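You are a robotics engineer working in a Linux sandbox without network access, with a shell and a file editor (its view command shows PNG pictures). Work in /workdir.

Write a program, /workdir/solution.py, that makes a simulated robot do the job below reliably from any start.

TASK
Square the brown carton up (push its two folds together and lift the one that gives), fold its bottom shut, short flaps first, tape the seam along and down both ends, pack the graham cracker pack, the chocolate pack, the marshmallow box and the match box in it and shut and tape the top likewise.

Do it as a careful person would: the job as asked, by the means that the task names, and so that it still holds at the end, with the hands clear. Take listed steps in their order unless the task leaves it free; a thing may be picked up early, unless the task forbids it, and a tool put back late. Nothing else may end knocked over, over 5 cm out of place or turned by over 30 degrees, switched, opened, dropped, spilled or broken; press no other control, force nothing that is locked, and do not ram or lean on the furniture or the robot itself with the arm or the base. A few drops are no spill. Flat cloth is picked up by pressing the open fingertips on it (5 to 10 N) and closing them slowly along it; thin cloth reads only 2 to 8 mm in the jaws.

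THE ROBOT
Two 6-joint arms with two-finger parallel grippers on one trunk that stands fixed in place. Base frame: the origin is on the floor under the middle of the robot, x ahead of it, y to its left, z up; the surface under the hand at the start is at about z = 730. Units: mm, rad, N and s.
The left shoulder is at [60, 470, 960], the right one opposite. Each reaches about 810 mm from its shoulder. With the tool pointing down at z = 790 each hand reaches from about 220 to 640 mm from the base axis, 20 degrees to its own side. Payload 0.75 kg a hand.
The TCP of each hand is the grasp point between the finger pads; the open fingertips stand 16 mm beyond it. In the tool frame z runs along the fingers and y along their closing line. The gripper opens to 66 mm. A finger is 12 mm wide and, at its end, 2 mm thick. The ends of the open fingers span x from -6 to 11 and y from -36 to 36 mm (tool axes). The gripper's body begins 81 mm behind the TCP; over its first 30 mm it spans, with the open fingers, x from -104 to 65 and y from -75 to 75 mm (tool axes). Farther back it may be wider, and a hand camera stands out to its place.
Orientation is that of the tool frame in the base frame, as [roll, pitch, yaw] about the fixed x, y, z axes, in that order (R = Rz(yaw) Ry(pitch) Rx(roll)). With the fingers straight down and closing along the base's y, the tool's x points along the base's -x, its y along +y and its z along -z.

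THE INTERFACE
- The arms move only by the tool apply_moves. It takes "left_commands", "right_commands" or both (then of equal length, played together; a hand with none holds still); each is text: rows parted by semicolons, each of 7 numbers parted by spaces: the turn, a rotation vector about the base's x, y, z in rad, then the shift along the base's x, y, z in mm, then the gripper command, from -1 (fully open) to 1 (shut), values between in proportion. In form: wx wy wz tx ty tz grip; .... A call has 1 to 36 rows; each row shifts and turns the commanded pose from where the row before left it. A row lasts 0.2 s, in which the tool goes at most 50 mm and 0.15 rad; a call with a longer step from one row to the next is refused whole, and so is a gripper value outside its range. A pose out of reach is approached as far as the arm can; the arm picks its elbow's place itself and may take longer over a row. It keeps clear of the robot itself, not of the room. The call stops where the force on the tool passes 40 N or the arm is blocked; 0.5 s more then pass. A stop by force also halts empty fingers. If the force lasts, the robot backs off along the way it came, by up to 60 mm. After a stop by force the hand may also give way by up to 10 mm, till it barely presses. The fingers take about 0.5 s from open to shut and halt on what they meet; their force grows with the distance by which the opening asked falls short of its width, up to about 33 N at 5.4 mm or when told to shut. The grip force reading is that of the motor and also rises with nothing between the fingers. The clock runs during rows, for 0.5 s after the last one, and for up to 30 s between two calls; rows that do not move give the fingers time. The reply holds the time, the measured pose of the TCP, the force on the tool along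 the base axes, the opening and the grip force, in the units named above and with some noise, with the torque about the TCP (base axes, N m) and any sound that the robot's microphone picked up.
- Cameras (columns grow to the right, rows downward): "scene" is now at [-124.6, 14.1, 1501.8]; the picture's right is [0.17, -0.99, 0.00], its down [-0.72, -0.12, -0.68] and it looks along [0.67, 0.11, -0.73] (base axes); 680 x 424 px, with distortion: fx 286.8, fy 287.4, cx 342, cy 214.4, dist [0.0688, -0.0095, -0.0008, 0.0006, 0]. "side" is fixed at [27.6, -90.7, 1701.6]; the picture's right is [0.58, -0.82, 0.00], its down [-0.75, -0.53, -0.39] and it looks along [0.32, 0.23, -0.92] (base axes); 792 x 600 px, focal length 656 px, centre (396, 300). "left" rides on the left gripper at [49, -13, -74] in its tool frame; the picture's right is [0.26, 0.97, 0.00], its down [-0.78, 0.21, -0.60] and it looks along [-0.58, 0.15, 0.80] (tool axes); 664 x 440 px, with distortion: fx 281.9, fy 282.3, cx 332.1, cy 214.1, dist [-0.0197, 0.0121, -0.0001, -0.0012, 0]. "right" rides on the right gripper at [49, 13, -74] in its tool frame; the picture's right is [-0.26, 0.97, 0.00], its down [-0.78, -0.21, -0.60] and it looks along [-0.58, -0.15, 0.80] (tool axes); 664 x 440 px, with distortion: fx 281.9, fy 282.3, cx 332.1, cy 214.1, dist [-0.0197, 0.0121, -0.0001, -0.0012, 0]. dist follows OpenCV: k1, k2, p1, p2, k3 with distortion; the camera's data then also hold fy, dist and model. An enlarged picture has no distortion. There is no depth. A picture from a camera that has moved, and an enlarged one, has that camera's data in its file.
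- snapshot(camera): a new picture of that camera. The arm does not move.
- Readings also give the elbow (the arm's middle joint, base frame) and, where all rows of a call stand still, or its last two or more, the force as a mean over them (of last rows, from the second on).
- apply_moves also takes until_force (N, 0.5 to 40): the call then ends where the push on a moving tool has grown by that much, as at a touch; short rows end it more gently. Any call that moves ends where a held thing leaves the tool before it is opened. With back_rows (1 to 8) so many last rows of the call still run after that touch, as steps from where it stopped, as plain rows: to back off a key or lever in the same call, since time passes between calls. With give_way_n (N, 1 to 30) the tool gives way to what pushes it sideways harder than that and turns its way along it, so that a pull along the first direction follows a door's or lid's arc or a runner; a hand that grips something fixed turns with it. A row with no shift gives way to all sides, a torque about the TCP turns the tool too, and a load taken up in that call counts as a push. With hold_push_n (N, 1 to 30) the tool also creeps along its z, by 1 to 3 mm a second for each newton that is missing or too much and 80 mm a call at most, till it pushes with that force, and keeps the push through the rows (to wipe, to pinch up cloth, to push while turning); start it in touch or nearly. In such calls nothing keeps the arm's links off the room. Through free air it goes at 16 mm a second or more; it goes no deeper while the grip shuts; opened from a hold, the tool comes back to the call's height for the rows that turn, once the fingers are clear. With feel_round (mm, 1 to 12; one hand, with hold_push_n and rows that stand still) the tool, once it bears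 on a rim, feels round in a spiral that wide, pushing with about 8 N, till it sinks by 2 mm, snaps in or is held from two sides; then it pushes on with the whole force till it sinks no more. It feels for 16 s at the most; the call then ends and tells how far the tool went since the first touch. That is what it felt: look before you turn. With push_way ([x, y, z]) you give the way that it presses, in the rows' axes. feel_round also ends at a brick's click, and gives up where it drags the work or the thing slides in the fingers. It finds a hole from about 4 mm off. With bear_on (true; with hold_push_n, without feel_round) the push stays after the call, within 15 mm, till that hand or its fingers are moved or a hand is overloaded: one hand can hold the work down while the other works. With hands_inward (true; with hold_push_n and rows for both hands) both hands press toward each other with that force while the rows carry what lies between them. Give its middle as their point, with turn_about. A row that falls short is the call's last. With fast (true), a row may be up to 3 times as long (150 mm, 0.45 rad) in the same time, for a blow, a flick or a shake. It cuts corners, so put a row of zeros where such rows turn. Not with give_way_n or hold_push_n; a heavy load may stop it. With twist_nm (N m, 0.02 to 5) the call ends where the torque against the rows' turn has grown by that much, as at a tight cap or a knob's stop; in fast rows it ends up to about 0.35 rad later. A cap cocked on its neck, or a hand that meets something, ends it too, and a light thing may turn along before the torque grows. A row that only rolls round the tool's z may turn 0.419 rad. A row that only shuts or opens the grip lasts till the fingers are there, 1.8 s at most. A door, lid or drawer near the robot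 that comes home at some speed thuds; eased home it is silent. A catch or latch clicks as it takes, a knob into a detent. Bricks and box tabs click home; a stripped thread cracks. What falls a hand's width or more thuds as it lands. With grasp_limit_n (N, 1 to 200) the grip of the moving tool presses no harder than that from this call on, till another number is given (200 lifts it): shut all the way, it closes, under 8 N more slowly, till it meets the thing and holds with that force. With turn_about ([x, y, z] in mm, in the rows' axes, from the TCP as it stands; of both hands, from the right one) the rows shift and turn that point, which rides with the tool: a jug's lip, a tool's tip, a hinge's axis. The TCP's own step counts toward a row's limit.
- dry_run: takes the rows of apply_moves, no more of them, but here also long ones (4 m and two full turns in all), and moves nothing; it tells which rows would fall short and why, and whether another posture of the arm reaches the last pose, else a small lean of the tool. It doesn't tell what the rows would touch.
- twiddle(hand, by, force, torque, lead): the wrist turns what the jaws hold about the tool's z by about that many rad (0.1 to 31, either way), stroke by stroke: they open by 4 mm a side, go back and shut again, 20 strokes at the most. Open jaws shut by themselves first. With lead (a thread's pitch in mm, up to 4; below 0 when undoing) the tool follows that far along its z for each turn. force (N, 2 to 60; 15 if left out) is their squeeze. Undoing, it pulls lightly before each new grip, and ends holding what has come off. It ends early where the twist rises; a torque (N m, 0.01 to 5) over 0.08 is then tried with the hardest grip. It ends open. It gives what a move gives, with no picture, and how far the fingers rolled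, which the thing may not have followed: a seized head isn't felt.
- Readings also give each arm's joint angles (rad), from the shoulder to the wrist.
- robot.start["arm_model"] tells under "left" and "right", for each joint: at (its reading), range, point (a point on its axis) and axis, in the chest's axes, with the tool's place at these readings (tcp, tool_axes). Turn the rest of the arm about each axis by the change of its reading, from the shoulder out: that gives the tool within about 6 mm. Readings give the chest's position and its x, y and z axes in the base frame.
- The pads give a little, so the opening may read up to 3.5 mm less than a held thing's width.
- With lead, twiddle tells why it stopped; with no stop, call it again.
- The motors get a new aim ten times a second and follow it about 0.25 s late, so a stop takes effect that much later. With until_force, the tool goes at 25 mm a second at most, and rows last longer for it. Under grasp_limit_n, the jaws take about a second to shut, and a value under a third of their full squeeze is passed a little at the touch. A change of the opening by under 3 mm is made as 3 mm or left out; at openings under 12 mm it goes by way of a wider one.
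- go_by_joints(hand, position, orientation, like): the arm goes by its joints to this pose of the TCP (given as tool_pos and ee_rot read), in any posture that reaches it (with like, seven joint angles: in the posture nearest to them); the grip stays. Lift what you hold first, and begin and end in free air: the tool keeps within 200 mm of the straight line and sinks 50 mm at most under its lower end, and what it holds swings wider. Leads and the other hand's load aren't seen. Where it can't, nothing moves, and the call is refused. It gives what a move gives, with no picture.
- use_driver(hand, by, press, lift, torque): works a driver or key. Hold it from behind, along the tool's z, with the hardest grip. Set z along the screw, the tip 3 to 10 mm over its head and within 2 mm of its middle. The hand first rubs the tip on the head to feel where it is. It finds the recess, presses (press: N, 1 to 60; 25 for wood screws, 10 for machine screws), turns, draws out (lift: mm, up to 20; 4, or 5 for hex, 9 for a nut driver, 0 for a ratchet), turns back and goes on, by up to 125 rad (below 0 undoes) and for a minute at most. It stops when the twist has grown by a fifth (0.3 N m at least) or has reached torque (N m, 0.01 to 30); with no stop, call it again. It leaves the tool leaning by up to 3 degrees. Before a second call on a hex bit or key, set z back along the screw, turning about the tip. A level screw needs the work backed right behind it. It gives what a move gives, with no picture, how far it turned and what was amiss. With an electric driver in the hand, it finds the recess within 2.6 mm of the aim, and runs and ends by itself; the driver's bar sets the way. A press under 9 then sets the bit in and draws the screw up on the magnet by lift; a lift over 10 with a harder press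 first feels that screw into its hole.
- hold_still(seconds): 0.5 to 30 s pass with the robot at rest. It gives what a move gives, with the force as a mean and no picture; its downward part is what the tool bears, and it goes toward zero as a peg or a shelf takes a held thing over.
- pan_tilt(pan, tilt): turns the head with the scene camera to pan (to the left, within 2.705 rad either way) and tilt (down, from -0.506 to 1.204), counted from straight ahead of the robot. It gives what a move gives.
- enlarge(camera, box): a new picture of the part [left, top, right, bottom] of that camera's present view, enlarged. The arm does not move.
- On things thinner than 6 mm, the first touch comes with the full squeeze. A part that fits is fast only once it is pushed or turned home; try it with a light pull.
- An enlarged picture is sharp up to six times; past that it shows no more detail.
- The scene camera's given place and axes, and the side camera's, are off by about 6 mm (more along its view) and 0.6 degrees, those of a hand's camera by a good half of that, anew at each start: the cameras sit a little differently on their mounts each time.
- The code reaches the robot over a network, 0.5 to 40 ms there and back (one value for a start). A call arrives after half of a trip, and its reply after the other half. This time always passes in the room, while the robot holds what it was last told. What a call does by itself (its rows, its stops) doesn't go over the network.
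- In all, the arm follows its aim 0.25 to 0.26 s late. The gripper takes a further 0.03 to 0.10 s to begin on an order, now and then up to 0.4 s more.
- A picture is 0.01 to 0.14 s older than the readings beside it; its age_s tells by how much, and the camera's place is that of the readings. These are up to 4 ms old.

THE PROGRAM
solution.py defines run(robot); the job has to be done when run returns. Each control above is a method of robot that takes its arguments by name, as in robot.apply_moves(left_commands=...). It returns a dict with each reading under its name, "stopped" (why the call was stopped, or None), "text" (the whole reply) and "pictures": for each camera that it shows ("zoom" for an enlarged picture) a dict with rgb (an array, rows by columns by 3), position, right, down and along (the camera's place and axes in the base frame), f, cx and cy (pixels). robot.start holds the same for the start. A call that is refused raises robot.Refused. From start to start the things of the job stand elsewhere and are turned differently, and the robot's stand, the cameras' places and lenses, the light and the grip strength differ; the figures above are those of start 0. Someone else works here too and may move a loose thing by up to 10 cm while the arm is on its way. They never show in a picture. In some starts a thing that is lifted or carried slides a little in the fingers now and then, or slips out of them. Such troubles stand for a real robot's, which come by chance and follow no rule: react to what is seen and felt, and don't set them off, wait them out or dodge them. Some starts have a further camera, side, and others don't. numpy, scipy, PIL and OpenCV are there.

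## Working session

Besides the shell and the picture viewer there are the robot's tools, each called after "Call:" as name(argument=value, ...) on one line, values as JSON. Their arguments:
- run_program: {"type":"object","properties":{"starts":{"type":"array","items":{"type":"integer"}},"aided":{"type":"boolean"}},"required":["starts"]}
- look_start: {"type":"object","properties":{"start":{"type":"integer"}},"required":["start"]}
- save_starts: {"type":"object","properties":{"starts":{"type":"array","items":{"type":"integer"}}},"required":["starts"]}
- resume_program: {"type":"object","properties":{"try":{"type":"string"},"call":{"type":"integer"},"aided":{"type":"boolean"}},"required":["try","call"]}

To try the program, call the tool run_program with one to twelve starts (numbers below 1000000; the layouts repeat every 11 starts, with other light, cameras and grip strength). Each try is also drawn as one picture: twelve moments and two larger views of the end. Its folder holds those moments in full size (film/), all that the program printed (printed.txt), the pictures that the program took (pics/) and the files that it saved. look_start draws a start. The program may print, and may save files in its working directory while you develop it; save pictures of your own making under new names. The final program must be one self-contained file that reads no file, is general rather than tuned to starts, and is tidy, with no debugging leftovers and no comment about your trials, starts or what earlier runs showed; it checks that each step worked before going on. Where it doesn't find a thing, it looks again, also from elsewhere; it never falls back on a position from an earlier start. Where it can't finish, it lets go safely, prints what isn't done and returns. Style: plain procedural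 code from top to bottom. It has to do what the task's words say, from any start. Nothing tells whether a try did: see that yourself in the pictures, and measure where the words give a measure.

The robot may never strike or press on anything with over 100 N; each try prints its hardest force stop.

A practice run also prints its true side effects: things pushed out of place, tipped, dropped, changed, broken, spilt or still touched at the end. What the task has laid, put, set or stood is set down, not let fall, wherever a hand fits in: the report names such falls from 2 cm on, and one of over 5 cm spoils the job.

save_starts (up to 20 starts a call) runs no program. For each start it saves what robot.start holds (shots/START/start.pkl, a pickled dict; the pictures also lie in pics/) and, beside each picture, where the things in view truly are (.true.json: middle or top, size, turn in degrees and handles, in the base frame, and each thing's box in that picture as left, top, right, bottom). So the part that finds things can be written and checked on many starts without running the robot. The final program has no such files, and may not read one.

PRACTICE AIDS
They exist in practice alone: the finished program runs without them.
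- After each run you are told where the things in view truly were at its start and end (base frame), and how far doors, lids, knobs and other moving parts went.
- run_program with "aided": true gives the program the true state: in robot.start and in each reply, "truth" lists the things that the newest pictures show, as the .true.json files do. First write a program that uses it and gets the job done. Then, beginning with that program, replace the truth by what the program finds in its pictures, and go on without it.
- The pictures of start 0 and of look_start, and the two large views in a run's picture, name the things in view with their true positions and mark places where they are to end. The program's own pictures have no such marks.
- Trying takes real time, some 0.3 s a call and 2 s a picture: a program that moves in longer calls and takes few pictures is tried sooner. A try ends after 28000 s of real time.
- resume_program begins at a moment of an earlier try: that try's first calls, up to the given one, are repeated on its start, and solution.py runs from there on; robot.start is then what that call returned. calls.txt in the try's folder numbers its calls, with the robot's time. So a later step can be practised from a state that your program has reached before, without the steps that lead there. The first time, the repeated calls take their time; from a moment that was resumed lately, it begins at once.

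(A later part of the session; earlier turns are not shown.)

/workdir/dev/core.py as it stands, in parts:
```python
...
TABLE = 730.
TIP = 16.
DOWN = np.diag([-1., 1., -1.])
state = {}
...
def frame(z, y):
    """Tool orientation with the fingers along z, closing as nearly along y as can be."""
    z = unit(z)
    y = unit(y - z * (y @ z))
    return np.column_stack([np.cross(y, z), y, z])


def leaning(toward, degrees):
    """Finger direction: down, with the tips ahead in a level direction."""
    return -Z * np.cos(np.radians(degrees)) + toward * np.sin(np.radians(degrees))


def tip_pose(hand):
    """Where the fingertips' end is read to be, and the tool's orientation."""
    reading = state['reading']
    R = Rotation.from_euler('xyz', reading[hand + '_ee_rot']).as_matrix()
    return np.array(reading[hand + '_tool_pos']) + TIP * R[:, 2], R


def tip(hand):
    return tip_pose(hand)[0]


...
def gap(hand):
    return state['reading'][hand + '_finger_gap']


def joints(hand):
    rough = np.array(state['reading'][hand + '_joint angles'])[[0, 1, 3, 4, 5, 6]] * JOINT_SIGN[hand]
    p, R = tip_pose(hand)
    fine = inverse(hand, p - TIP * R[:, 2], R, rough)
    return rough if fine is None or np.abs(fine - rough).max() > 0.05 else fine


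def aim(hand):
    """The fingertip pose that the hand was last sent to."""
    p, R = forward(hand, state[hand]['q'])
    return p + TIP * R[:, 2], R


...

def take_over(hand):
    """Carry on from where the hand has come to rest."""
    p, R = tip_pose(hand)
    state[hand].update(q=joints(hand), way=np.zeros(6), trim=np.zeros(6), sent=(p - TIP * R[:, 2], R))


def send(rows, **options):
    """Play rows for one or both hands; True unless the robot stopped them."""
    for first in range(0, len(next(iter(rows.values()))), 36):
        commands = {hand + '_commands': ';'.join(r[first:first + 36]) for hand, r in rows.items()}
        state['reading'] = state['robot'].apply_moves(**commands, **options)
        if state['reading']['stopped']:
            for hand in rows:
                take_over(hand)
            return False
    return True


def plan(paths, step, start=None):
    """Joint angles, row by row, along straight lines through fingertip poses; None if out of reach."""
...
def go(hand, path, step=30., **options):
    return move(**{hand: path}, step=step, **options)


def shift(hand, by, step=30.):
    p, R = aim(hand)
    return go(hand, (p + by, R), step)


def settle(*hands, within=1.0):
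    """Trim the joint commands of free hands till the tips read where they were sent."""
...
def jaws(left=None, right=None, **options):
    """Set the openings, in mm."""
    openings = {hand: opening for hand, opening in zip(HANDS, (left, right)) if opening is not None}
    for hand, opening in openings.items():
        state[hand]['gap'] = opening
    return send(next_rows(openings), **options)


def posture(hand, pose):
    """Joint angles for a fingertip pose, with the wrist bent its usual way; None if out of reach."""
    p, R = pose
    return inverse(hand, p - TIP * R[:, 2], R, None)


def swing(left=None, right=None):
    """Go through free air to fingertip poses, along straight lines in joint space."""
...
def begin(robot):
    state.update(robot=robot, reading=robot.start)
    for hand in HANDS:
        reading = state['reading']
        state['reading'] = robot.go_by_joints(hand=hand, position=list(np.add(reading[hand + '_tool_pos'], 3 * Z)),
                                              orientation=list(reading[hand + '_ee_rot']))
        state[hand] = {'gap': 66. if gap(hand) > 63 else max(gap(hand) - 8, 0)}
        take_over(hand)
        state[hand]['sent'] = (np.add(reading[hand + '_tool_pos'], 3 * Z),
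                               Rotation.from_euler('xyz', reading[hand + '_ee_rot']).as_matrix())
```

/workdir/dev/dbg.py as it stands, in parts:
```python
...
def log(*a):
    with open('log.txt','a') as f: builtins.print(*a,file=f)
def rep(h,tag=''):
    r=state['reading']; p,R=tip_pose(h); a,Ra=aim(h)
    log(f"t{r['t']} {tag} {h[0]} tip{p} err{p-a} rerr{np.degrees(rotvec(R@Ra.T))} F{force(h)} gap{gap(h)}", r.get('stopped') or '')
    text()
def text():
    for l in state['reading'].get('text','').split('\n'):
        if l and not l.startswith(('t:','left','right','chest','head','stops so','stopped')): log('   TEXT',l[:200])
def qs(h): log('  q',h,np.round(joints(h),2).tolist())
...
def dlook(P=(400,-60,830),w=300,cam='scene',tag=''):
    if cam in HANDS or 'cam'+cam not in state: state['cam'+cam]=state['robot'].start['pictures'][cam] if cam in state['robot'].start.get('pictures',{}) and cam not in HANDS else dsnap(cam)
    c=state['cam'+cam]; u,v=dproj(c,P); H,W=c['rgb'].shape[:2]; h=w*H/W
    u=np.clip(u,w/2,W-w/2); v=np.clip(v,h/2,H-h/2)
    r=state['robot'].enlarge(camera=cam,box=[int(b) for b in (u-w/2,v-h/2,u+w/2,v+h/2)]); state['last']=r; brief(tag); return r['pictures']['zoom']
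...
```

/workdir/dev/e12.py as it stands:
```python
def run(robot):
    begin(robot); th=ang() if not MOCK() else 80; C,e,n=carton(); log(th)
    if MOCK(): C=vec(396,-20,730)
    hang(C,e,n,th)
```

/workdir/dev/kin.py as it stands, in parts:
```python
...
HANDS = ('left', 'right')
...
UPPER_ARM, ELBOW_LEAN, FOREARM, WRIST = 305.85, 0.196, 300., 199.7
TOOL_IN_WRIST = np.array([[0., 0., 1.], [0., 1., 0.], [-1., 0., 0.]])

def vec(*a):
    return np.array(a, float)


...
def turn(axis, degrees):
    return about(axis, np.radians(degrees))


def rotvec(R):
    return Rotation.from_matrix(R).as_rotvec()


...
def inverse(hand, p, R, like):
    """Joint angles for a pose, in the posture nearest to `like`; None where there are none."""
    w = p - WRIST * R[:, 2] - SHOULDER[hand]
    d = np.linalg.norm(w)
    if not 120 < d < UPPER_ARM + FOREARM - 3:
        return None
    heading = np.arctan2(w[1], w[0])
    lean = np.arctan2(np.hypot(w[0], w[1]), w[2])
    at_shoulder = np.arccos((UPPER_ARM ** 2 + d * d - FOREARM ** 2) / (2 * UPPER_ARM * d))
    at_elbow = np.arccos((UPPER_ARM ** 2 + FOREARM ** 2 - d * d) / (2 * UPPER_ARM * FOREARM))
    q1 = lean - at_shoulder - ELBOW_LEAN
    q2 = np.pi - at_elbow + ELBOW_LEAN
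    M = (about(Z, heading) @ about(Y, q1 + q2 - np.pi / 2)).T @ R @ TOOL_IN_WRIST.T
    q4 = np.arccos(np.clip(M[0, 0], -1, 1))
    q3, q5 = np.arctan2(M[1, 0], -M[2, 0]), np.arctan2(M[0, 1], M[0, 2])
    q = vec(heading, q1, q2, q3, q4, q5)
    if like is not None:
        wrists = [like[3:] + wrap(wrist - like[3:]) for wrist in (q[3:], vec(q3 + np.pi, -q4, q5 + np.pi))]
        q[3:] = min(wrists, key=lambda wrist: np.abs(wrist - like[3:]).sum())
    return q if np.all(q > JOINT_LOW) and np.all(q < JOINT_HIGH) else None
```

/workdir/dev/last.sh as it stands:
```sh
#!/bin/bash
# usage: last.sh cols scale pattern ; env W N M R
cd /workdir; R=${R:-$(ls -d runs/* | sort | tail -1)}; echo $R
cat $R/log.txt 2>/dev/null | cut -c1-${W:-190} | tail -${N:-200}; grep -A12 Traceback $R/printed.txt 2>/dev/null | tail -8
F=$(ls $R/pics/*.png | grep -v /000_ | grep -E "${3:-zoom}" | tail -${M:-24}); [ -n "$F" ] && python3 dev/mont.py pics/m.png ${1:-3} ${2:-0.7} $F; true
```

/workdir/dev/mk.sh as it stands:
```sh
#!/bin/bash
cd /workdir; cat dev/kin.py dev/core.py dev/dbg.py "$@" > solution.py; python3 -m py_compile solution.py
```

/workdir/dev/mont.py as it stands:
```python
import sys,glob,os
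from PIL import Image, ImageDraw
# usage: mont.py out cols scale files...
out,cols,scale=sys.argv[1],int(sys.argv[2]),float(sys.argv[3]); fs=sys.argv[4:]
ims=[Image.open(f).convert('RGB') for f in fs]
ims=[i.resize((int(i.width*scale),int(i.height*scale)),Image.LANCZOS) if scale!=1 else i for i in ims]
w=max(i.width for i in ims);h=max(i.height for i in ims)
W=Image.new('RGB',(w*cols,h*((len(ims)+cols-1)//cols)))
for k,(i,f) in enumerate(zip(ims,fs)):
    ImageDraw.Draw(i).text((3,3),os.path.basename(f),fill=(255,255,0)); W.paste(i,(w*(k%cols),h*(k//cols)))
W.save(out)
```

View /workdir/pics/m.png

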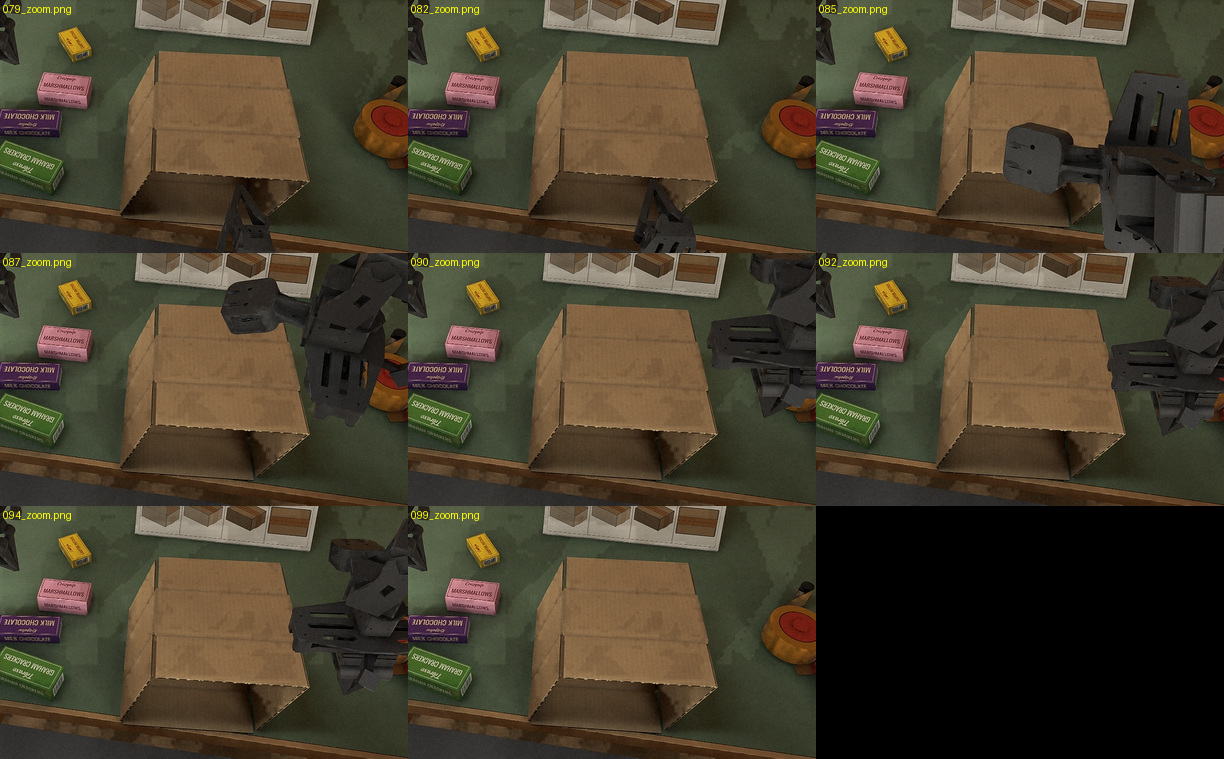

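```bash
cd /workdir && tail -32 runs/034_start10/calls.txt | cut -c1-200 | head -14; cat >> dev/dbg.py <<'E'
_send=send
def send(rows,**o):
    ok=_send(rows,**o); text()
    for h in rows:
        if np.linalg.norm(tip(h)-aim(h)[0])>25: log('   ASTRAY',h,tip(h),tip(h)-aim(h)[0])
    return ok
E
sed -i 's/^    text()$//' dev/dbg.py; head -12 dev/dbg.py
cat > dev/e13.py <<'E'
def run(robot):
    begin(robot); R=frame(X,-Z)
    for p in (vec(233,-125,1007),vec(233,-85,887),vec(260,-85,887),vec(308,-85,887)):
        dry('right',(p,R))
    swing(right=(vec(233,-125,1007),R)); log(state['reading']['text']); go('right',(vec(233,-85,887),R)); log(state['reading']['text'])
def dry(h,pose):
    p,R=pose; p0,R0=state[h]['sent']
    r=state['robot'].dry_run(**{h+'_commands':' '.join('%.4f'%v for v in np.r_[rotvec(R@R0.T),p-TIP*R[:,2]-p0,0])}); log(p,{k:v for k,v in r.items()})
E
dev/mk.sh dev/e13.py
```

```text
51 61.8 s apply_moves
52 62.5 s go_by_joints
53 63.3 s go_by_joints
54 63.3 s snapshot
55 64.6 s apply_moves
56 69.5 s apply_moves
57 71.0 s apply_moves
58 71.8 s apply_moves
59 72.5 s apply_moves
60 73.2 s apply_moves
61 73.9 s apply_moves
62 74.6 s apply_moves
63 75.4 s apply_moves
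64 75.4 s snapshot


# ---- dev only
import builtins, pickle, time
np.set_printoptions(precision=1, suppress=True, linewidth=200)
def log(*a):
    with open('log.txt','a') as f: builtins.print(*a,file=f)
def rep(h,tag=''):
    r=state['reading']; p,R=tip_pose(h); a,Ra=aim(h)
    log(f"t{r['t']} {tag} {h[0]} tip{p} err{p-a} rerr{np.degrees(rotvec(R@Ra.T))} F{force(h)} gap{gap(h)}", r.get('stopped') or '')

def text():
```

Call:
resume_program(try="029_start10", call=51)

```text
start 10: the program ran to its end; ended at 70 s after 8 calls; force stops 0; side effects: none; picture: runs/035_start10/film.png
truly, at the start (base frame, mm): brown carton middle [460.0, 10.0, 732.0], turned -90.0 degrees; graham cracker pack middle [320.0, 268.0, 750.0], turned 77.0 degrees; brown carton inside top [415.0, 10.0, 813.0], turned -90.0 degrees; chocolate pack middle [426.0, 298.0, 743.0], turned 97.0 degrees; marshmallow box middle [516.0, 245.0, 751.0], turned -89.0 degrees; match box middle [670.0, 260.0, 743.0], turned 36.0 degrees; brown carton front bottom flap middle [369.0, 10.0, 732.0], turned to 0.0 degrees (shut 90.0, open 0.0); brown carton left bottom flap middle [373.0, 45.0, 738.0], turned to 0.0 degrees (shut 90.0, open 0.0); brown carton back bottom flap middle [369.0, -150.0, 741.0], turned to 0.0 degrees (shut 90.0, open 0.0); brown carton left wall middle [460.0, 45.0, 738.0], turned to 2.0 degrees (shut 90.0, open 0.0); brown carton back wall middle [460.0, -150.0, 741.0], turned to 178.0 degrees (shut 90.0, open 0.0); brown carton right bottom flap middle [373.0, -185.0, 735.0], turned to -0.0 degrees (shut 90.0, open 0.0); brown carton left top flap middle [547.0, 45.0, 738.0], turned to 0.0 degrees (shut 90.0, open 0.0); brown carton front top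 flap middle [551.0, 10.0, 732.0], turned to 0.0 degrees (shut 90.0, open 0.0); brown carton back top flap middle [551.0, -150.0, 741.0], turned to 0.0 degrees (shut 90.0, open 0.0)
truly, at the end (base frame, mm): brown carton middle [396.0, -20.0, 732.0], turned -85.0 degrees; graham cracker pack middle [320.0, 268.0, 750.0], turned 77.0 degrees; chocolate pack middle [426.0, 298.0, 743.0], turned 97.0 degrees; marshmallow box middle [516.0, 245.0, 751.0], turned -89.0 degrees; match box middle [670.0, 260.0, 743.0], turned 36.0 degrees; brown carton back bottom flap middle [309.0, -76.0, 888.0], turned to 0.0 degrees (shut 90.0, open 0.0); brown carton right bottom flap middle [320.0, -168.0, 809.0], turned to 0.0 degrees (shut 90.0, open 0.0); brown carton back wall middle [400.0, -69.0, 888.0], turned to 108.1 degrees (shut 90.0, open 0.0); brown carton left bottom flap middle [301.0, 65.0, 810.0], turned to 0.0 degrees (shut 90.0, open 0.0); brown carton front bottom flap middle [305.0, -27.0, 732.0], turned to 0.0 degrees (shut 90.0, open 0.0); brown carton right wall middle [408.0, -161.0, 809.0], turned to 71.9 degrees (shut 90.0, open 0.0); brown carton left wall middle [389.0, 72.0, 810.0], turned to 71.9 degrees (shut 90.0, open 0.0); brown carton left top flap middle [476.0, 79.0, 810.0], turned to 0.0 degrees (shut 90.0, open 0.0); brown carton back top flap middle [491.0, -61.0, 888.0], turned to 0.0 degrees (shut 90.0, open 0.0); brown carton front top flap middle [487.0, -12.0, 732.0], turned to 0.0 degrees (shut 90.0, open 0.0)
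truly, parts that move: brown carton front bottom flap turns from 90 (shut) to 0 (open) degrees: 0 at the start, 0 to 0 on the way, 0 at the end; brown carton left bottom flap turns from 90 (shut) to 0 (open) degrees: 0 at the start, 0 to 0 on the way, 0 at the end; brown carton back bottom flap turns from 90 (shut) to 0 (open) degrees: 0 at the start, 0 to 0 on the way, 0 at the end; brown carton left wall turns from 90 (shut) to 0 (open) degrees: 2 at the start, 2 to 71.9 on the way, 71.9 at the end; brown carton back wall turns from 90 (shut) to 0 (open) degrees: 178 at the start, 108.1 to 178 on the way, 108.1 at the end; brown carton right bottom flap turns from 90 (shut) to 0 (open) degrees: -0 at the start, -0 to -0 on the way, 0 at the end; brown carton left top flap turns from 90 (shut) to 0 (open) degrees: 0 at the start, 0 to 0 on the way, 0 at the end; brown carton front top flap turns from 90 (shut) to 0 (open) degrees: 0 at the start, 0 to 0 on the way, 0 at the end
```

```bash
cd /workdir && W=700 dev/last.sh
```

```text
runs/035_start10
[ 233. -125. 1007.] {'stopped': None, 'text': 'every row is in reach', 'every row is in reach': '', 'pictures': {}}
[233. -85. 887.] {'stopped': None, 'text': "right hand would fall short: row 1 (row 1: the arm would meet the robot's body; short by 29.0 mm and 0.227 rad; no clear posture reaches the last pose from here; it does with the tool turned by [0.0, 0.367, -0.367] rad about the base axes)", 'right hand would fall short': "row 1 (row 1: the arm would meet the robot's body; short by 29.0 mm and 0.227 rad; no clear posture reaches the last pose from here; it does with the tool turned by [0.0, 0.367, -0.367] rad about the base axes)", 'pictures': {}}
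[260. -85. 887.] {'stopped': None, 'text': "right hand would fall short: row 1 (row 1: the arm would meet the robot's body; short by 28.0 mm and 0.227 rad; no clear posture reaches the last pose from here; it does with the tool turned by [0.0, 0.367, -0.367] rad about the base axes)", 'right hand would fall short': "row 1 (row 1: the arm would meet the robot's body; short by 28.0 mm and 0.227 rad; no clear posture reaches the last pose from here; it does with the tool turned by [0.0, 0.367, -0.367] rad about the base axes)", 'pictures': {}}
[308. -85. 887.] {'stopped': None, 'text': 'every row is in reach', 'every row is in reach': '', 'pictures': {}}
t: 68.3
left_tool_pos: [386.0, 282.8, 978.7]
left_ee_rot: [3.136, -0.447, -1.543]
left_contact_force: [-1.4, 0.2, -0.2]
left_ft_torque: [-0.06, -0.06, 0.04]
left_finger_gap: 0.0
left_grasp_force: 19.3
left_joint angles: [0.3, -0.005, 0.0, 1.922, 0.473, 1.124, 1.71]
left_elbow: [114.8, 453.3, 1260.0]
right_tool_pos: [216.7, -125.1, 1007.0]
right_ee_rot: [-1.576, -0.004, -1.58]
right_contact_force: [-0.5, 1.3, 2.4]
right_ft_torque: [0.0, 0.16, 0.03]
right_finger_gap: 65.9
right_grasp_force: 0.0
right_joint angles: [1.695, 0.302, 0.0, 2.096, -1.47, 1.656, 0.829]
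right_elbow: [42.0, -325.1, 1229.1]
right joints allow a turn about the tool's z of: [2.094, -3.84]
chest position: [0.1, -0.2, 959.8]
chest axes: [[1.0, 0.0, 0.0], [0.0, 1.0, 0.0], [0.0, 0.0, 1.0]]
head pan, tilt: [0.166, 0.791]
t: 69.8
left_tool_pos: [386.0, 282.8, 978.6]
left_ee_rot: [3.136, -0.447, -1.543]
left_contact_force: [-1.9, 1.6, 0.1]
left_ft_torque: [-0.04, -0.08, 0.04]
left_finger_gap: 0.0
left_grasp_force: 18.8
left_joint angles: [0.3, -0.005, 0.0, 1.922, 0.473, 1.124, 1.712]
left_elbow: [114.8, 453.3, 1260.0]
right_tool_pos: [216.9, -93.1, 908.9]
right_ee_rot: [-1.574, 0.004, -1.574]
right_contact_force: [-0.6, -3.9, 2.9]
right_ft_torque: [0.02, -0.12, -0.03]
right_finger_gap: 65.9
right_grasp_force: 0.0
right_joint angles: [1.684, 0.634, 0.0, 1.967, -1.468, 1.628, 1.035]
right_elbow: [34.9, -246.1, 1167.1]
right hand out of reach, approached as far as the arm can: row 5 (row 5: the arm would meet the robot's body; short by 22.0 mm and 0.0 rad)
right joints allow a turn about the tool's z of: [0.0, 0.0]
chest position: [0.1, -0.2, 959.8]
chest axes: [[1.0, 0.0, 0.0], [0.0, 1.0, 0.0], [0.0, 0.0, 1.0]]
head pan, tilt: [0.166, 0.791]ls: cannot access 'runs/035_start10/pics/*.png': No such file or directory
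```

```bash
cd /workdir && cat > dev/e13.py <<'E'
def run(robot):
    begin(robot)
    swing(right=(vec(450,-125,1007),frame(X,-Z)),left=(vec(350,470,1000),DOWN))
    for name,R in (('flat',frame(X,-Z)),('pitch20',frame(leaning(X,70),-Z)),('yaw25',frame(turn(Z,25)@X,-Z))):
      for y in (-250,-150,-75,0):
        out=[]
        for z in (780,820,860,900):
            xs=[x for x in range(200,421,20) if dry('right',(vec(x,y,z),R))]
            out.append((z,min(xs) if xs else None))
        log(name,y,out)
def dry(h,pose):
    p,R=pose; p0,R0=state[h]['sent']
    r=state['robot'].dry_run(**{h+'_commands':' '.join('%.4f'%v for v in np.r_[rotvec(R@R0.T),p-TIP*R[:,2]-p0,0])}); return 'every row' in r['text']
E
dev/mk.sh dev/e13.py
```

```text
(no output)
```

Call:
resume_program(try="029_start10", call=51)

```text
start 10: the program ran to its end; ended at 75 s after 579 calls; force stops 0; side effects: none; picture: runs/036_start10/film.png
truly, at the start (base frame, mm): brown carton middle [460.0, 10.0, 732.0], turned -90.0 degrees; graham cracker pack middle [320.0, 268.0, 750.0], turned 77.0 degrees; brown carton inside top [415.0, 10.0, 813.0], turned -90.0 degrees; chocolate pack middle [426.0, 298.0, 743.0], turned 97.0 degrees; marshmallow box middle [516.0, 245.0, 751.0], turned -89.0 degrees; match box middle [670.0, 260.0, 743.0], turned 36.0 degrees; brown carton front bottom flap middle [369.0, 10.0, 732.0], turned to 0.0 degrees (shut 90.0, open 0.0); brown carton left bottom flap middle [373.0, 45.0, 738.0], turned to 0.0 degrees (shut 90.0, open 0.0); brown carton back bottom flap middle [369.0, -150.0, 741.0], turned to 0.0 degrees (shut 90.0, open 0.0); brown carton left wall middle [460.0, 45.0, 738.0], turned to 2.0 degrees (shut 90.0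, open 0.0); brown carton back wall middle [460.0, -150.0, 741.0], turned to 178.0 degrees (shut 90.0, open 0.0); brown carton right bottom flap middle [373.0, -185.0, 735.0], turned to -0.0 degrees (shut 90.0, open 0.0); brown carton left top flap middle [547.0, 45.0, 738.0], turned to 0.0 degrees (shut 90.0, open 0.0); brown carton front top flap middle [551.0, 10.0, 732.0], turned to 0.0 degrees (shut 90.0, open 0.0); brown carton back top flap middle [551.0, -150.0, 741.0], turned to 0.0 degrees (shut 90.0, open 0.0)
truly, at the end (base frame, mm): brown carton middle [396.0, -20.0, 732.0], turned -85.0 degrees; graham cracker pack middle [320.0, 268.0, 750.0], turned 77.0 degrees; chocolate pack middle [426.0, 298.0, 743.0], turned 97.0 degrees; marshmallow box middle [516.0, 245.0, 751.0], turned -89.0 degrees; match box middle [670.0, 260.0, 743.0], turned 36.0 degrees; brown carton back wall middle [400.0, -69.0, 888.0], turned to 108.1 degrees (shut 90.0, open 0.0); brown carton back top flap middle [491.0, -61.0, 888.0], turned to 0.0 degrees (shut 90.0, open 0.0); brown carton back bottom flap middle [309.0, -76.0, 888.0], turned to 0.0 degrees (shut 90.0, open 0.0); brown carton right wall middle [408.0, -161.0, 809.0], turned to 71.9 degrees (shut 90.0, open 0.0); brown carton right bottom flap middle [320.0, -168.0, 809.0], turned to 0.0 degrees (shut 90.0, open 0.0); brown carton left wall middle [389.0, 72.0, 810.0], turned to 71.9 degrees (shut 90.0, open 0.0); brown carton left top flap middle [476.0, 79.0, 810.0], turned to 0.0 degrees (shut 90.0, open 0.0); brown carton left bottom flap middle [301.0, 65.0, 810.0], turned to 0.0 degrees (shut 90.0, open 0.0); brown carton front top flap middle [487.0, -12.0, 732.0], turned to 0.0 degrees (shut 90.0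, open 0.0); brown carton front bottom flap middle [305.0, -27.0, 732.0], turned to 0.0 degrees (shut 90.0, open 0.0); red tape gun middle [474.0, -416.0, 759.0], turned 10.0 degrees
truly, parts that move: brown carton front bottom flap turns from 90 (shut) to 0 (open) degrees: 0 at the start, 0 to 0 on the way, 0 at the end; brown carton left bottom flap turns from 90 (shut) to 0 (open) degrees: 0 at the start, 0 to 0 on the way, 0 at the end; brown carton back bottom flap turns from 90 (shut) to 0 (open) degrees: 0 at the start, 0 to 0 on the way, 0 at the end; brown carton left wall turns from 90 (shut) to 0 (open) degrees: 2 at the start, 2 to 71.9 on the way, 71.9 at the end; brown carton back wall turns from 90 (shut) to 0 (open) degrees: 178 at the start, 108.1 to 178 on the way, 108.1 at the end; brown carton right bottom flap turns from 90 (shut) to 0 (open) degrees: -0 at the start, -0 to -0 on the way, 0 at the end; brown carton left top flap turns from 90 (shut) to 0 (open) degrees: 0 at the start, 0 to 0 on the way, 0 at the end; brown carton front top flap turns from 90 (shut) to 0 (open) degrees: 0 at the start, 0 to 0 on the way, 0 at the end
```

```bash
cd /workdir && W=700 dev/last.sh
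```

```text
runs/036_start10
flat -250 [(780, 420), (820, 420), (860, 380), (900, 300)]
flat -150 [(780, None), (820, 420), (860, 380), (900, 300)]
flat -75 [(780, None), (820, 420), (860, 400), (900, 300)]
flat 0 [(780, None), (820, None), (860, 420), (900, 300)]
pitch20 -250 [(780, 400), (820, 320), (860, 320), (900, 200)]
pitch20 -150 [(780, 400), (820, 340), (860, 320), (900, 200)]
pitch20 -75 [(780, 420), (820, 340), (860, 320), (900, 200)]
pitch20 0 [(780, 420), (820, 360), (860, 320), (900, 200)]
yaw25 -250 [(780, 420), (820, 420), (860, 380), (900, 300)]
yaw25 -150 [(780, 420), (820, 420), (860, 360), (900, 300)]
yaw25 -75 [(780, 420), (820, 420), (860, 360), (900, 300)]
yaw25 0 [(780, 420), (820, 420), (860, 380), (900, 300)]ls: cannot access 'runs/036_start10/pics/*.png': No such file or directory
```

```bash
cd /workdir && cat > dev/e13.py <<'E'
def run(robot):
    begin(robot); jaws(0,0)
    swing(right=(vec(250,-125,1007),DOWN),left=(vec(350,470,1000),DOWN))
    for y in (-330,-250,-150,0):
        out=[]
        for x in (-30,30,80,120,150,180,200,220,240,260,300):
            lo,hi=690,1010
            for k in range(6):
                m=(lo+hi)/2
                if dry('right',(vec(x,y,m),turn(Z,90)@DOWN)): hi=m
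                else: lo=m
            out.append((x,int(hi)))
        log(y,out)
def dry(h,pose):
    p,R=pose; p0,R0=state[h]['sent']
    r=state['robot'].dry_run(**{h+'_commands':' '.join('%.4f'%v for v in np.r_[rotvec(R@R0.T),p-TIP*R[:,2]-p0,1])}); return 'body' not in r['text']
E
dev/mk.sh dev/e13.py
```

```text
(no output)
```

Call:
resume_program(try="029_start10", call=51)

```text
start 10: the program ran to its end; ended at 71 s after 268 calls; force stops 0; side effects: none; picture: runs/037_start10/film.png
truly, at the start (base frame, mm): brown carton middle [460.0, 10.0, 732.0], turned -90.0 degrees; graham cracker pack middle [320.0, 268.0, 750.0], turned 77.0 degrees; brown carton inside top [415.0, 10.0, 813.0], turned -90.0 degrees; chocolate pack middle [426.0, 298.0, 743.0], turned 97.0 degrees; marshmallow box middle [516.0, 245.0, 751.0], turned -89.0 degrees; match box middle [670.0, 260.0, 743.0], turned 36.0 degrees; brown carton front bottom flap middle [369.0, 10.0, 732.0], turned to 0.0 degrees (shut 90.0, open 0.0); brown carton left bottom flap middle [373.0, 45.0, 738.0], turned to 0.0 degrees (shut 90.0, open 0.0); brown carton back bottom flap middle [369.0, -150.0, 741.0], turned to 0.0 degrees (shut 90.0, open 0.0); brown carton left wall middle [460.0, 45.0, 738.0], turned to 2.0 degrees (shut 90.0, open 0.0); brown carton back wall middle [460.0, -150.0, 741.0], turned to 178.0 degrees (shut 90.0, open 0.0); brown carton right bottom flap middle [373.0, -185.0, 735.0], turned to -0.0 degrees (shut 90.0, open 0.0); brown carton left top flap middle [547.0, 45.0, 738.0], turned to 0.0 degrees (shut 90.0, open 0.0); brown carton front top flap middle [551.0, 10.0, 732.0], turned to 0.0 degrees (shut 90.0, open 0.0); brown carton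 back top flap middle [551.0, -150.0, 741.0], turned to 0.0 degrees (shut 90.0, open 0.0)
truly, at the end (base frame, mm): brown carton middle [396.0, -20.0, 732.0], turned -85.0 degrees; graham cracker pack middle [320.0, 268.0, 750.0], turned 77.0 degrees; chocolate pack middle [426.0, 298.0, 743.0], turned 97.0 degrees; marshmallow box middle [516.0, 245.0, 751.0], turned -89.0 degrees; match box middle [670.0, 260.0, 743.0], turned 36.0 degrees; brown carton back bottom flap middle [309.0, -76.0, 888.0], turned to 0.0 degrees (shut 90.0, open 0.0); brown carton back wall middle [400.0, -69.0, 888.0], turned to 108.1 degrees (shut 90.0, open 0.0); brown carton right bottom flap middle [320.0, -168.0, 809.0], turned to 0.0 degrees (shut 90.0, open 0.0); brown carton right wall middle [408.0, -161.0, 809.0], turned to 71.9 degrees (shut 90.0, open 0.0); brown carton back top flap middle [491.0, -61.0, 888.0], turned to 0.0 degrees (shut 90.0, open 0.0); brown carton left bottom flap middle [301.0, 65.0, 810.0], turned to 0.0 degrees (shut 90.0, open 0.0); brown carton front bottom flap middle [305.0, -27.0, 732.0], turned to 0.0 degrees (shut 90.0, open 0.0); brown carton left wall middle [389.0, 72.0, 810.0], turned to 71.9 degrees (shut 90.0, open 0.0); brown carton left top flap middle [476.0, 79.0, 810.0], turned to 0.0 degrees (shut 90.0, open 0.0); brown carton front top flap middle [487.0, -12.0, 732.0], turned to 0.0 degrees (shut 90.0, open 0.0)
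truly, parts that move: brown carton front bottom flap turns from 90 (shut) to 0 (open) degrees: 0 at the start, 0 to 0 on the way, 0 at the end; brown carton left bottom flap turns from 90 (shut) to 0 (open) degrees: 0 at the start, 0 to 0 on the way, 0 at the end; brown carton back bottom flap turns from 90 (shut) to 0 (open) degrees: 0 at the start, 0 to 0 on the way, 0 at the end; brown carton left wall turns from 90 (shut) to 0 (open) degrees: 2 at the start, 2 to 71.9 on the way, 71.9 at the end; brown carton back wall turns from 90 (shut) to 0 (open) degrees: 178 at the start, 108.1 to 178 on the way, 108.1 at the end; brown carton right bottom flap turns from 90 (shut) to 0 (open) degrees: -0 at the start, -0 to -0 on the way, 0 at the end; brown carton left top flap turns from 90 (shut) to 0 (open) degrees: 0 at the start, 0 to 0 on the way, 0 at the end; brown carton front top flap turns from 90 (shut) to 0 (open) degrees: 0 at the start, 0 to 0 on the way, 0 at the end
```

```bash
cd /workdir && W=700 dev/last.sh
```

```text
runs/037_start10
-330 [(-30, 840), (30, 840), (80, 840), (120, 840), (150, 840), (180, 835), (200, 790), (220, 750), (240, 750), (260, 695), (300, 695)]
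-250 [(-30, 840), (30, 840), (80, 840), (120, 840), (150, 840), (180, 830), (200, 790), (220, 750), (240, 750), (260, 695), (300, 695)]
-150 [(-30, 840), (30, 840), (80, 840), (120, 840), (150, 840), (180, 830), (200, 785), (220, 750), (240, 750), (260, 695), (300, 695)]
0 [(-30, 840), (30, 840), (80, 840), (120, 840), (150, 840), (180, 830), (200, 785), (220, 750), (240, 750), (260, 695), (300, 695)]ls: cannot access 'runs/037_start10/pics/*.png': No such file or directory
```

View /workdir/runs/034_start10/film.png

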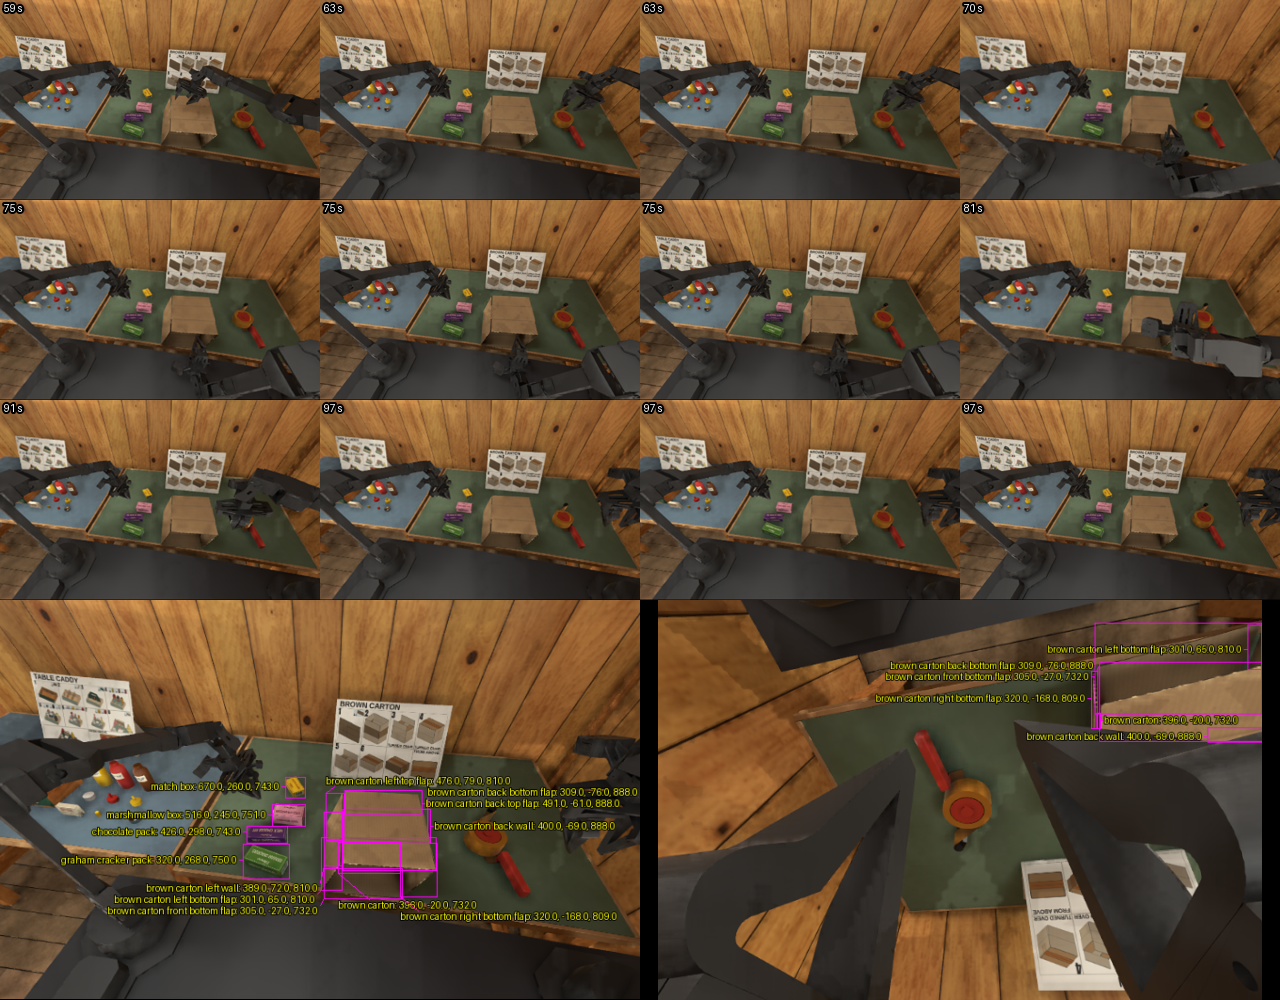

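```bash
cd /workdir
python3 - <<'E'
import re
s=open('dev/kin.py').read()
s=s.replace("""TOOL_IN_WRIST =""","""DECK_FRONT, DECK_TOP = 190., 836.
HAND_HULL = np.array([[0, 0, 16], [0, 75, -90], [0, -75, -90], [-104, 0, -100], [65, 0, -85],
                      [0, 35, -200], [0, -35, -200], [35, 0, -200], [-35, 0, -200]], float)
TOOL_IN_WRIST =""",1)
s=s.replace("""    if not 120 < d < UPPER_ARM + FOREARM - 3:
        return None""","""    hull = p + HAND_HULL @ R.T
    if not 120 < d < UPPER_ARM + FOREARM - 3 or np.any((hull[:, 0] < DECK_FRONT) & (hull[:, 2] < DECK_TOP)):
        return None""")
open('dev/kin.py','w').write(s)
s=open('dev/core.py').read()
s=s.replace('''def take_over(hand):
    """Carry on from where the hand has come to rest."""
    p, R = tip_pose(hand)
    state[hand].update(q=joints(hand), way=np.zeros(6), trim=np.zeros(6), sent=(p - TIP * R[:, 2], R))
''','''def take_over(hand):
    """Give the hand a known commanded pose, where it has come to rest."""
    p, R = tip_pose(hand)
    p = p - TIP * R[:, 2] + 3 * Z
    try:
        state['reading'] = state['robot'].go_by_joints(hand=hand, position=list(p),
                                                       orientation=list(state['reading'][hand + '_ee_rot']))
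    except state['robot'].Refused:
        pass
    state[hand].update(q=joints(hand), way=np.zeros(6), trim=np.zeros(6), sent=(p, R))
''')
s=s.replace("""        if state['reading']['stopped']:
""","""        if state['reading']['stopped'] or 'out of reach' in state['reading']['text']:
            note(state['reading'])
""")
i=s.index("    for hand in HANDS:\n        reading = state['reading']")
s=s[:i]+"""    for hand in HANDS:
        state[hand] = {'gap': 66. if gap(hand) > 63 else max(gap(hand) - 8, 0)}
        take_over(hand)
"""
open('dev/core.py','w').write(s)
s=open('dev/dbg.py').read()
s=s.replace("'stops so','stopped')","'stops so')")
s+='''
def note(r): log('   STOP',r['stopped'],[l[:160] for l in r['text'].split('\\n') if 'reach' in l])
'''
open('dev/dbg.py','w').write(s)
E
cat > dev/up.py <<'E'
def hang(C,e,n,theta,goal=vec(375,-70,0),sag=0):
    K0=np.column_stack([e,n,Z]); a=np.radians(theta)
    hinge=C+160*np.cos(a)*e-50*n+(160*np.sin(a)+5)*Z; P0=hinge-45*n
    yaw0=np.degrees(np.arctan2(e[1],e[0]))
    P1=vec(goal[0]-80*np.cos(a),goal[1]-82,TABLE+225)
    K=lambda yaw,pitch: turn(Z,yaw)@turn(X,-pitch)
    def stages(T):
        out=[(P0,K(yaw0,25)@T),(hinge+K(yaw0,25)@vec(0,-45,0),K(yaw0,25)@T),(P0+100*Z,K(yaw0,25)@T)]
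        for t in np.linspace(0,1,7)[1:]:
            p=P0+(P1-P0)*t*.5; p[2]=P0[2]+100+(TABLE+315-P0[2]-100)*min(1,t*2.5)-max(0,t-.6)*75
            out.append((p,K(yaw0-20*t,25+65*t)@T))
        for t in np.linspace(0,1,7)[1:]:
            p=P0+(P1-P0)*(.5+.5*t); p[2]=TABLE+285-20*t
            out.append((p,K(yaw0-20+(-160-yaw0)*t,90-sag*t)@T))
        return out
    best=None
    for s in (1,-1):
        T=frame(Y,s*Z); st=stages(T); first=(P0-65*n+8*Z,st[0][1]); q=posture('right',first)
        pl=None if q is None else plan({'right':st},20,{'right':q})
        log(s,None if q is None else q.round(2).tolist(),pl and np.array(pl['right'])[-1].round(2).tolist())
        if pl and (best is None or np.abs(np.array(pl['right'])[:,5]).max()<best[0]): best=np.abs(np.array(pl['right'])[:,5]).max(),st,first,T
    _,st,first,T=best
    L=lambda: dlook((400,-50,850),260)
    jaws(right=56); swing(right=(first[0]+120*Z-40*Y,first[1])); go('right',first); go('right',st[0],step=15); settle('right'); L()
    state['right']['gap']=0; go('right',st[1],step=6); jaws(right=0); rep('right'); L()
    go('right',st[2],step=12); L()
    go('right',st[3:9],step=20); L()
    go('right',st[9:],step=20); rep('right'); L()
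    go('right',(P1+15*Z,st[-1][1]),step=8); L()
    go('right',(P1,K(-180,90)@T),step=6); rep('right'); L()
    jaws(right=40); shift('right',70*Z); shift('right',-150*Y+30*Z); L()
E
dev/mk.sh dev/sq.py dev/up.py dev/e12.py && python3 -W ignore dev/mock.py 10 v | cut -c1-200 | grep -v ' T ' | head -20
```

```text
mock ok 14 calls 29.0 s
80
1 [1.62, 0.51, 1.79, -1.21, 1.32, -2.45] None
-1 [1.62, 0.51, 1.79, -1.21, 1.32, 0.69] [0.81, 0.27, 1.37, 0.0, 1.5, 0.81]
t10.6  r tip[305.2 -47.8 911.6] err[0. 0. 0.] rerr[0. 0. 0.] F[-0.3 -0.2 -0.1] gap0 
t23.1  r tip[ 361.1 -152.   995. ] err[0. 0. 0.] rerr[-0. -0. -0.] F[-0.3 -0.2 -0.1] gap0 
t25.5  r tip[ 361.1 -152.   955. ] err[0. 0. 0.] rerr[-0.  0. -0.] F[-0.3 -0.2 -0.1] gap0 
```

Call:
resume_program(try="029_start10", call=51, aided=true)

```text
start 10: the program ran to its end; ended at 97 s after 31 calls; force stops 0; side effects: none; picture: runs/038_start10/film.png
truly, at the start (base frame, mm): brown carton middle [460.0, 10.0, 732.0], turned -90.0 degrees; graham cracker pack middle [320.0, 268.0, 750.0], turned 77.0 degrees; brown carton inside top [415.0, 10.0, 813.0], turned -90.0 degrees; chocolate pack middle [426.0, 298.0, 743.0], turned 97.0 degrees; marshmallow box middle [516.0, 245.0, 751.0], turned -89.0 degrees; match box middle [670.0, 260.0, 743.0], turned 36.0 degrees; brown carton front bottom flap middle [369.0, 10.0, 732.0], turned to 0.0 degrees (shut 90.0, open 0.0); brown carton left bottom flap middle [373.0, 45.0, 738.0], turned to 0.0 degrees (shut 90.0, open 0.0); brown carton back bottom flap middle [369.0, -150.0, 741.0], turned to 0.0 degrees (shut 90.0, open 0.0); brown carton left wall middle [460.0, 45.0, 738.0], turned to 2.0 degrees (shut 90.0, open 0.0); brown carton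 back wall middle [460.0, -150.0, 741.0], turned to 178.0 degrees (shut 90.0, open 0.0); brown carton right bottom flap middle [373.0, -185.0, 735.0], turned to -0.0 degrees (shut 90.0, open 0.0); brown carton left top flap middle [547.0, 45.0, 738.0], turned to 0.0 degrees (shut 90.0, open 0.0); brown carton front top flap middle [551.0, 10.0, 732.0], turned to 0.0 degrees (shut 90.0, open 0.0); brown carton back top flap middle [551.0, -150.0, 741.0], turned to 0.0 degrees (shut 90.0, open 0.0)
truly, at the end (base frame, mm): brown carton middle [393.0, 9.0, 861.0], turned 179.0 degrees; graham cracker pack middle [320.0, 268.0, 750.0], turned 77.0 degrees; brown carton inside top [392.0, -73.0, 906.0], turned 179.0 degrees; chocolate pack middle [426.0, 298.0, 743.0], turned 97.0 degrees; marshmallow box middle [516.0, 245.0, 751.0], turned -89.0 degrees; match box middle [670.0, 260.0, 743.0], turned 36.0 degrees; brown carton back bottom flap middle [341.0, -146.0, 953.0], turned to 0.6 degrees (shut 90.0, open 0.0); brown carton back wall middle [341.0, -146.0, 861.0], turned to 108.3 degrees (shut 90.0, open 0.0); brown carton front bottom flap middle [393.0, 9.0, 953.0], turned to 0.1 degrees (shut 90.0, open 0.0); brown carton right bottom flap middle [250.0, -67.0, 949.0], turned to -0.0 degrees (shut 90.0, open 0.0); brown carton left bottom flap middle [484.0, -70.0, 949.0], turned to 0.0 degrees (shut 90.0, open 0.0); brown carton right wall middle [250.0, -67.0, 861.0], turned to 71.7 degrees (shut 90.0, open 0.0); brown carton back top flap middle [341.0, -147.0, 770.0], turned to -1.1 degrees (shut 90.0, open 0.0); brown carton left wall middle [484.0, -70.0, 861.0], turned to 71.7 degrees (shut 90.0, open 0.0); brown carton front top flap middle [393.0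, 8.0, 770.0], turned to 1.8 degrees (shut 90.0, open 0.0); red tape gun middle [474.0, -416.0, 759.0], turned 10.0 degrees
truly, parts that move: brown carton front bottom flap turns from 90 (shut) to 0 (open) degrees: 0 at the start, 0 to 0.1 on the way, 0.1 at the end; brown carton left bottom flap turns from 90 (shut) to 0 (open) degrees: 0 at the start, 0 to 0 on the way, 0 at the end; brown carton back bottom flap turns from 90 (shut) to 0 (open) degrees: 0 at the start, -11.7 to 1.1 on the way, 0.6 at the end; brown carton left wall turns from 90 (shut) to 0 (open) degrees: 2 at the start, 2 to 72.7 on the way, 71.7 at the end; brown carton back wall turns from 90 (shut) to 0 (open) degrees: 178 at the start, 107.3 to 178 on the way, 108.3 at the end; brown carton right bottom flap turns from 90 (shut) to 0 (open) degrees: -0 at the start, -0 to -0 on the way, -0 at the end; brown carton left top flap turns from 90 (shut) to 0 (open) degrees: 0 at the start, 0 to 0 on the way, 0 at the end; brown carton front top flap turns from 90 (shut) to 0 (open) degrees: 0 at the start, 0 to 3.6 on the way, 1.8 at the end
```

```bash
cd /workdir && dev/last.sh 3 0.6
```

```text
runs/038_start10
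71.9
1 [1.61, 0.4, 2.02, -1.31, 1.21, -2.35] None
-1 [1.61, 0.4, 2.02, -1.31, 1.21, 0.8] [0.83, 0.25, 1.41, 0.0, 1.49, 0.83]
   T  C[396, -20, 732] yaw-85 tilt0 bbf=0 bw=108 rbf=0 lbf=0 fbf=0 rw=72 lw=72 btf=0 rtf=0 ltf=0 ftf=0
t78.3  r tip[311.  -79.  908.4] err[ 1.1 -1.6  2.3] rerr[ 0.4 -0.1 -0.2] F[ 0.7 -1.1 -2.8] gap3.5 
   T  C[387, -5, 740] yaw-87 tilt6 bbf=-12 bw=115 rbf=0 lbf=0 rw=65 fbf=0 lw=65 btf=0 rtf=-0 ltf=0 ftf=4
   T  C[326, -31, 799] yaw-86 tilt24 bbf=-0 bw=107 rbf=-0 lbf=0 fbf=0 rw=73 lw=73 btf=0 rtf=-0 ltf=0
   T  C[198, -43, 888] yaw-105 tilt84 bbf=-3 bw=108 rbf=-0 lbf=0 fbf=0 rw=72 lw=72 btf=0 rtf=-0 ltf=0
t90.9  r tip[ 349.2 -151.4  992. ] err[-0.9  0.6 -3. ] rerr[-0.3  0.2  0.2] F[4.  5.5 0.7] gap2.7 
   T  C[390, 0, 871] yaw180 tilt85 bbf=-4 bw=109 rbf=-0 lbf=0 fbf=0 rw=71 lw=71 btf=0 rtf=-0 ltf=0
   T  C[393, 6, 865] yaw179 tilt91 bbf=1 bw=109 rbf=-0 lbf=0 fbf=0 rw=71 lw=71 btf=0 rtf=-0 ltf=0
t93.4  r tip[ 349.1 -148.3  966.9] err[-1.   3.7 11.9] rerr[ 1.2 -0.5 -0.4] F[-0.2  1.2 23.2] gap2.7 
   T  C[393, 9, 861] yaw179 tilt90 bbf=1 bw=108 rbf=-0 lbf=0 fbf=0 rw=72 lw=72 btf=-1 rtf=-0 ltf=0
   T  C[393, 9, 861] yaw179 tilt90 bbf=1 bw=108 fbf=0 rbf=-0 lbf=0 rw=72 btf=-1 lw=72 ftf=2 gun[474, -416, 759] yaw10 tilt0
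```

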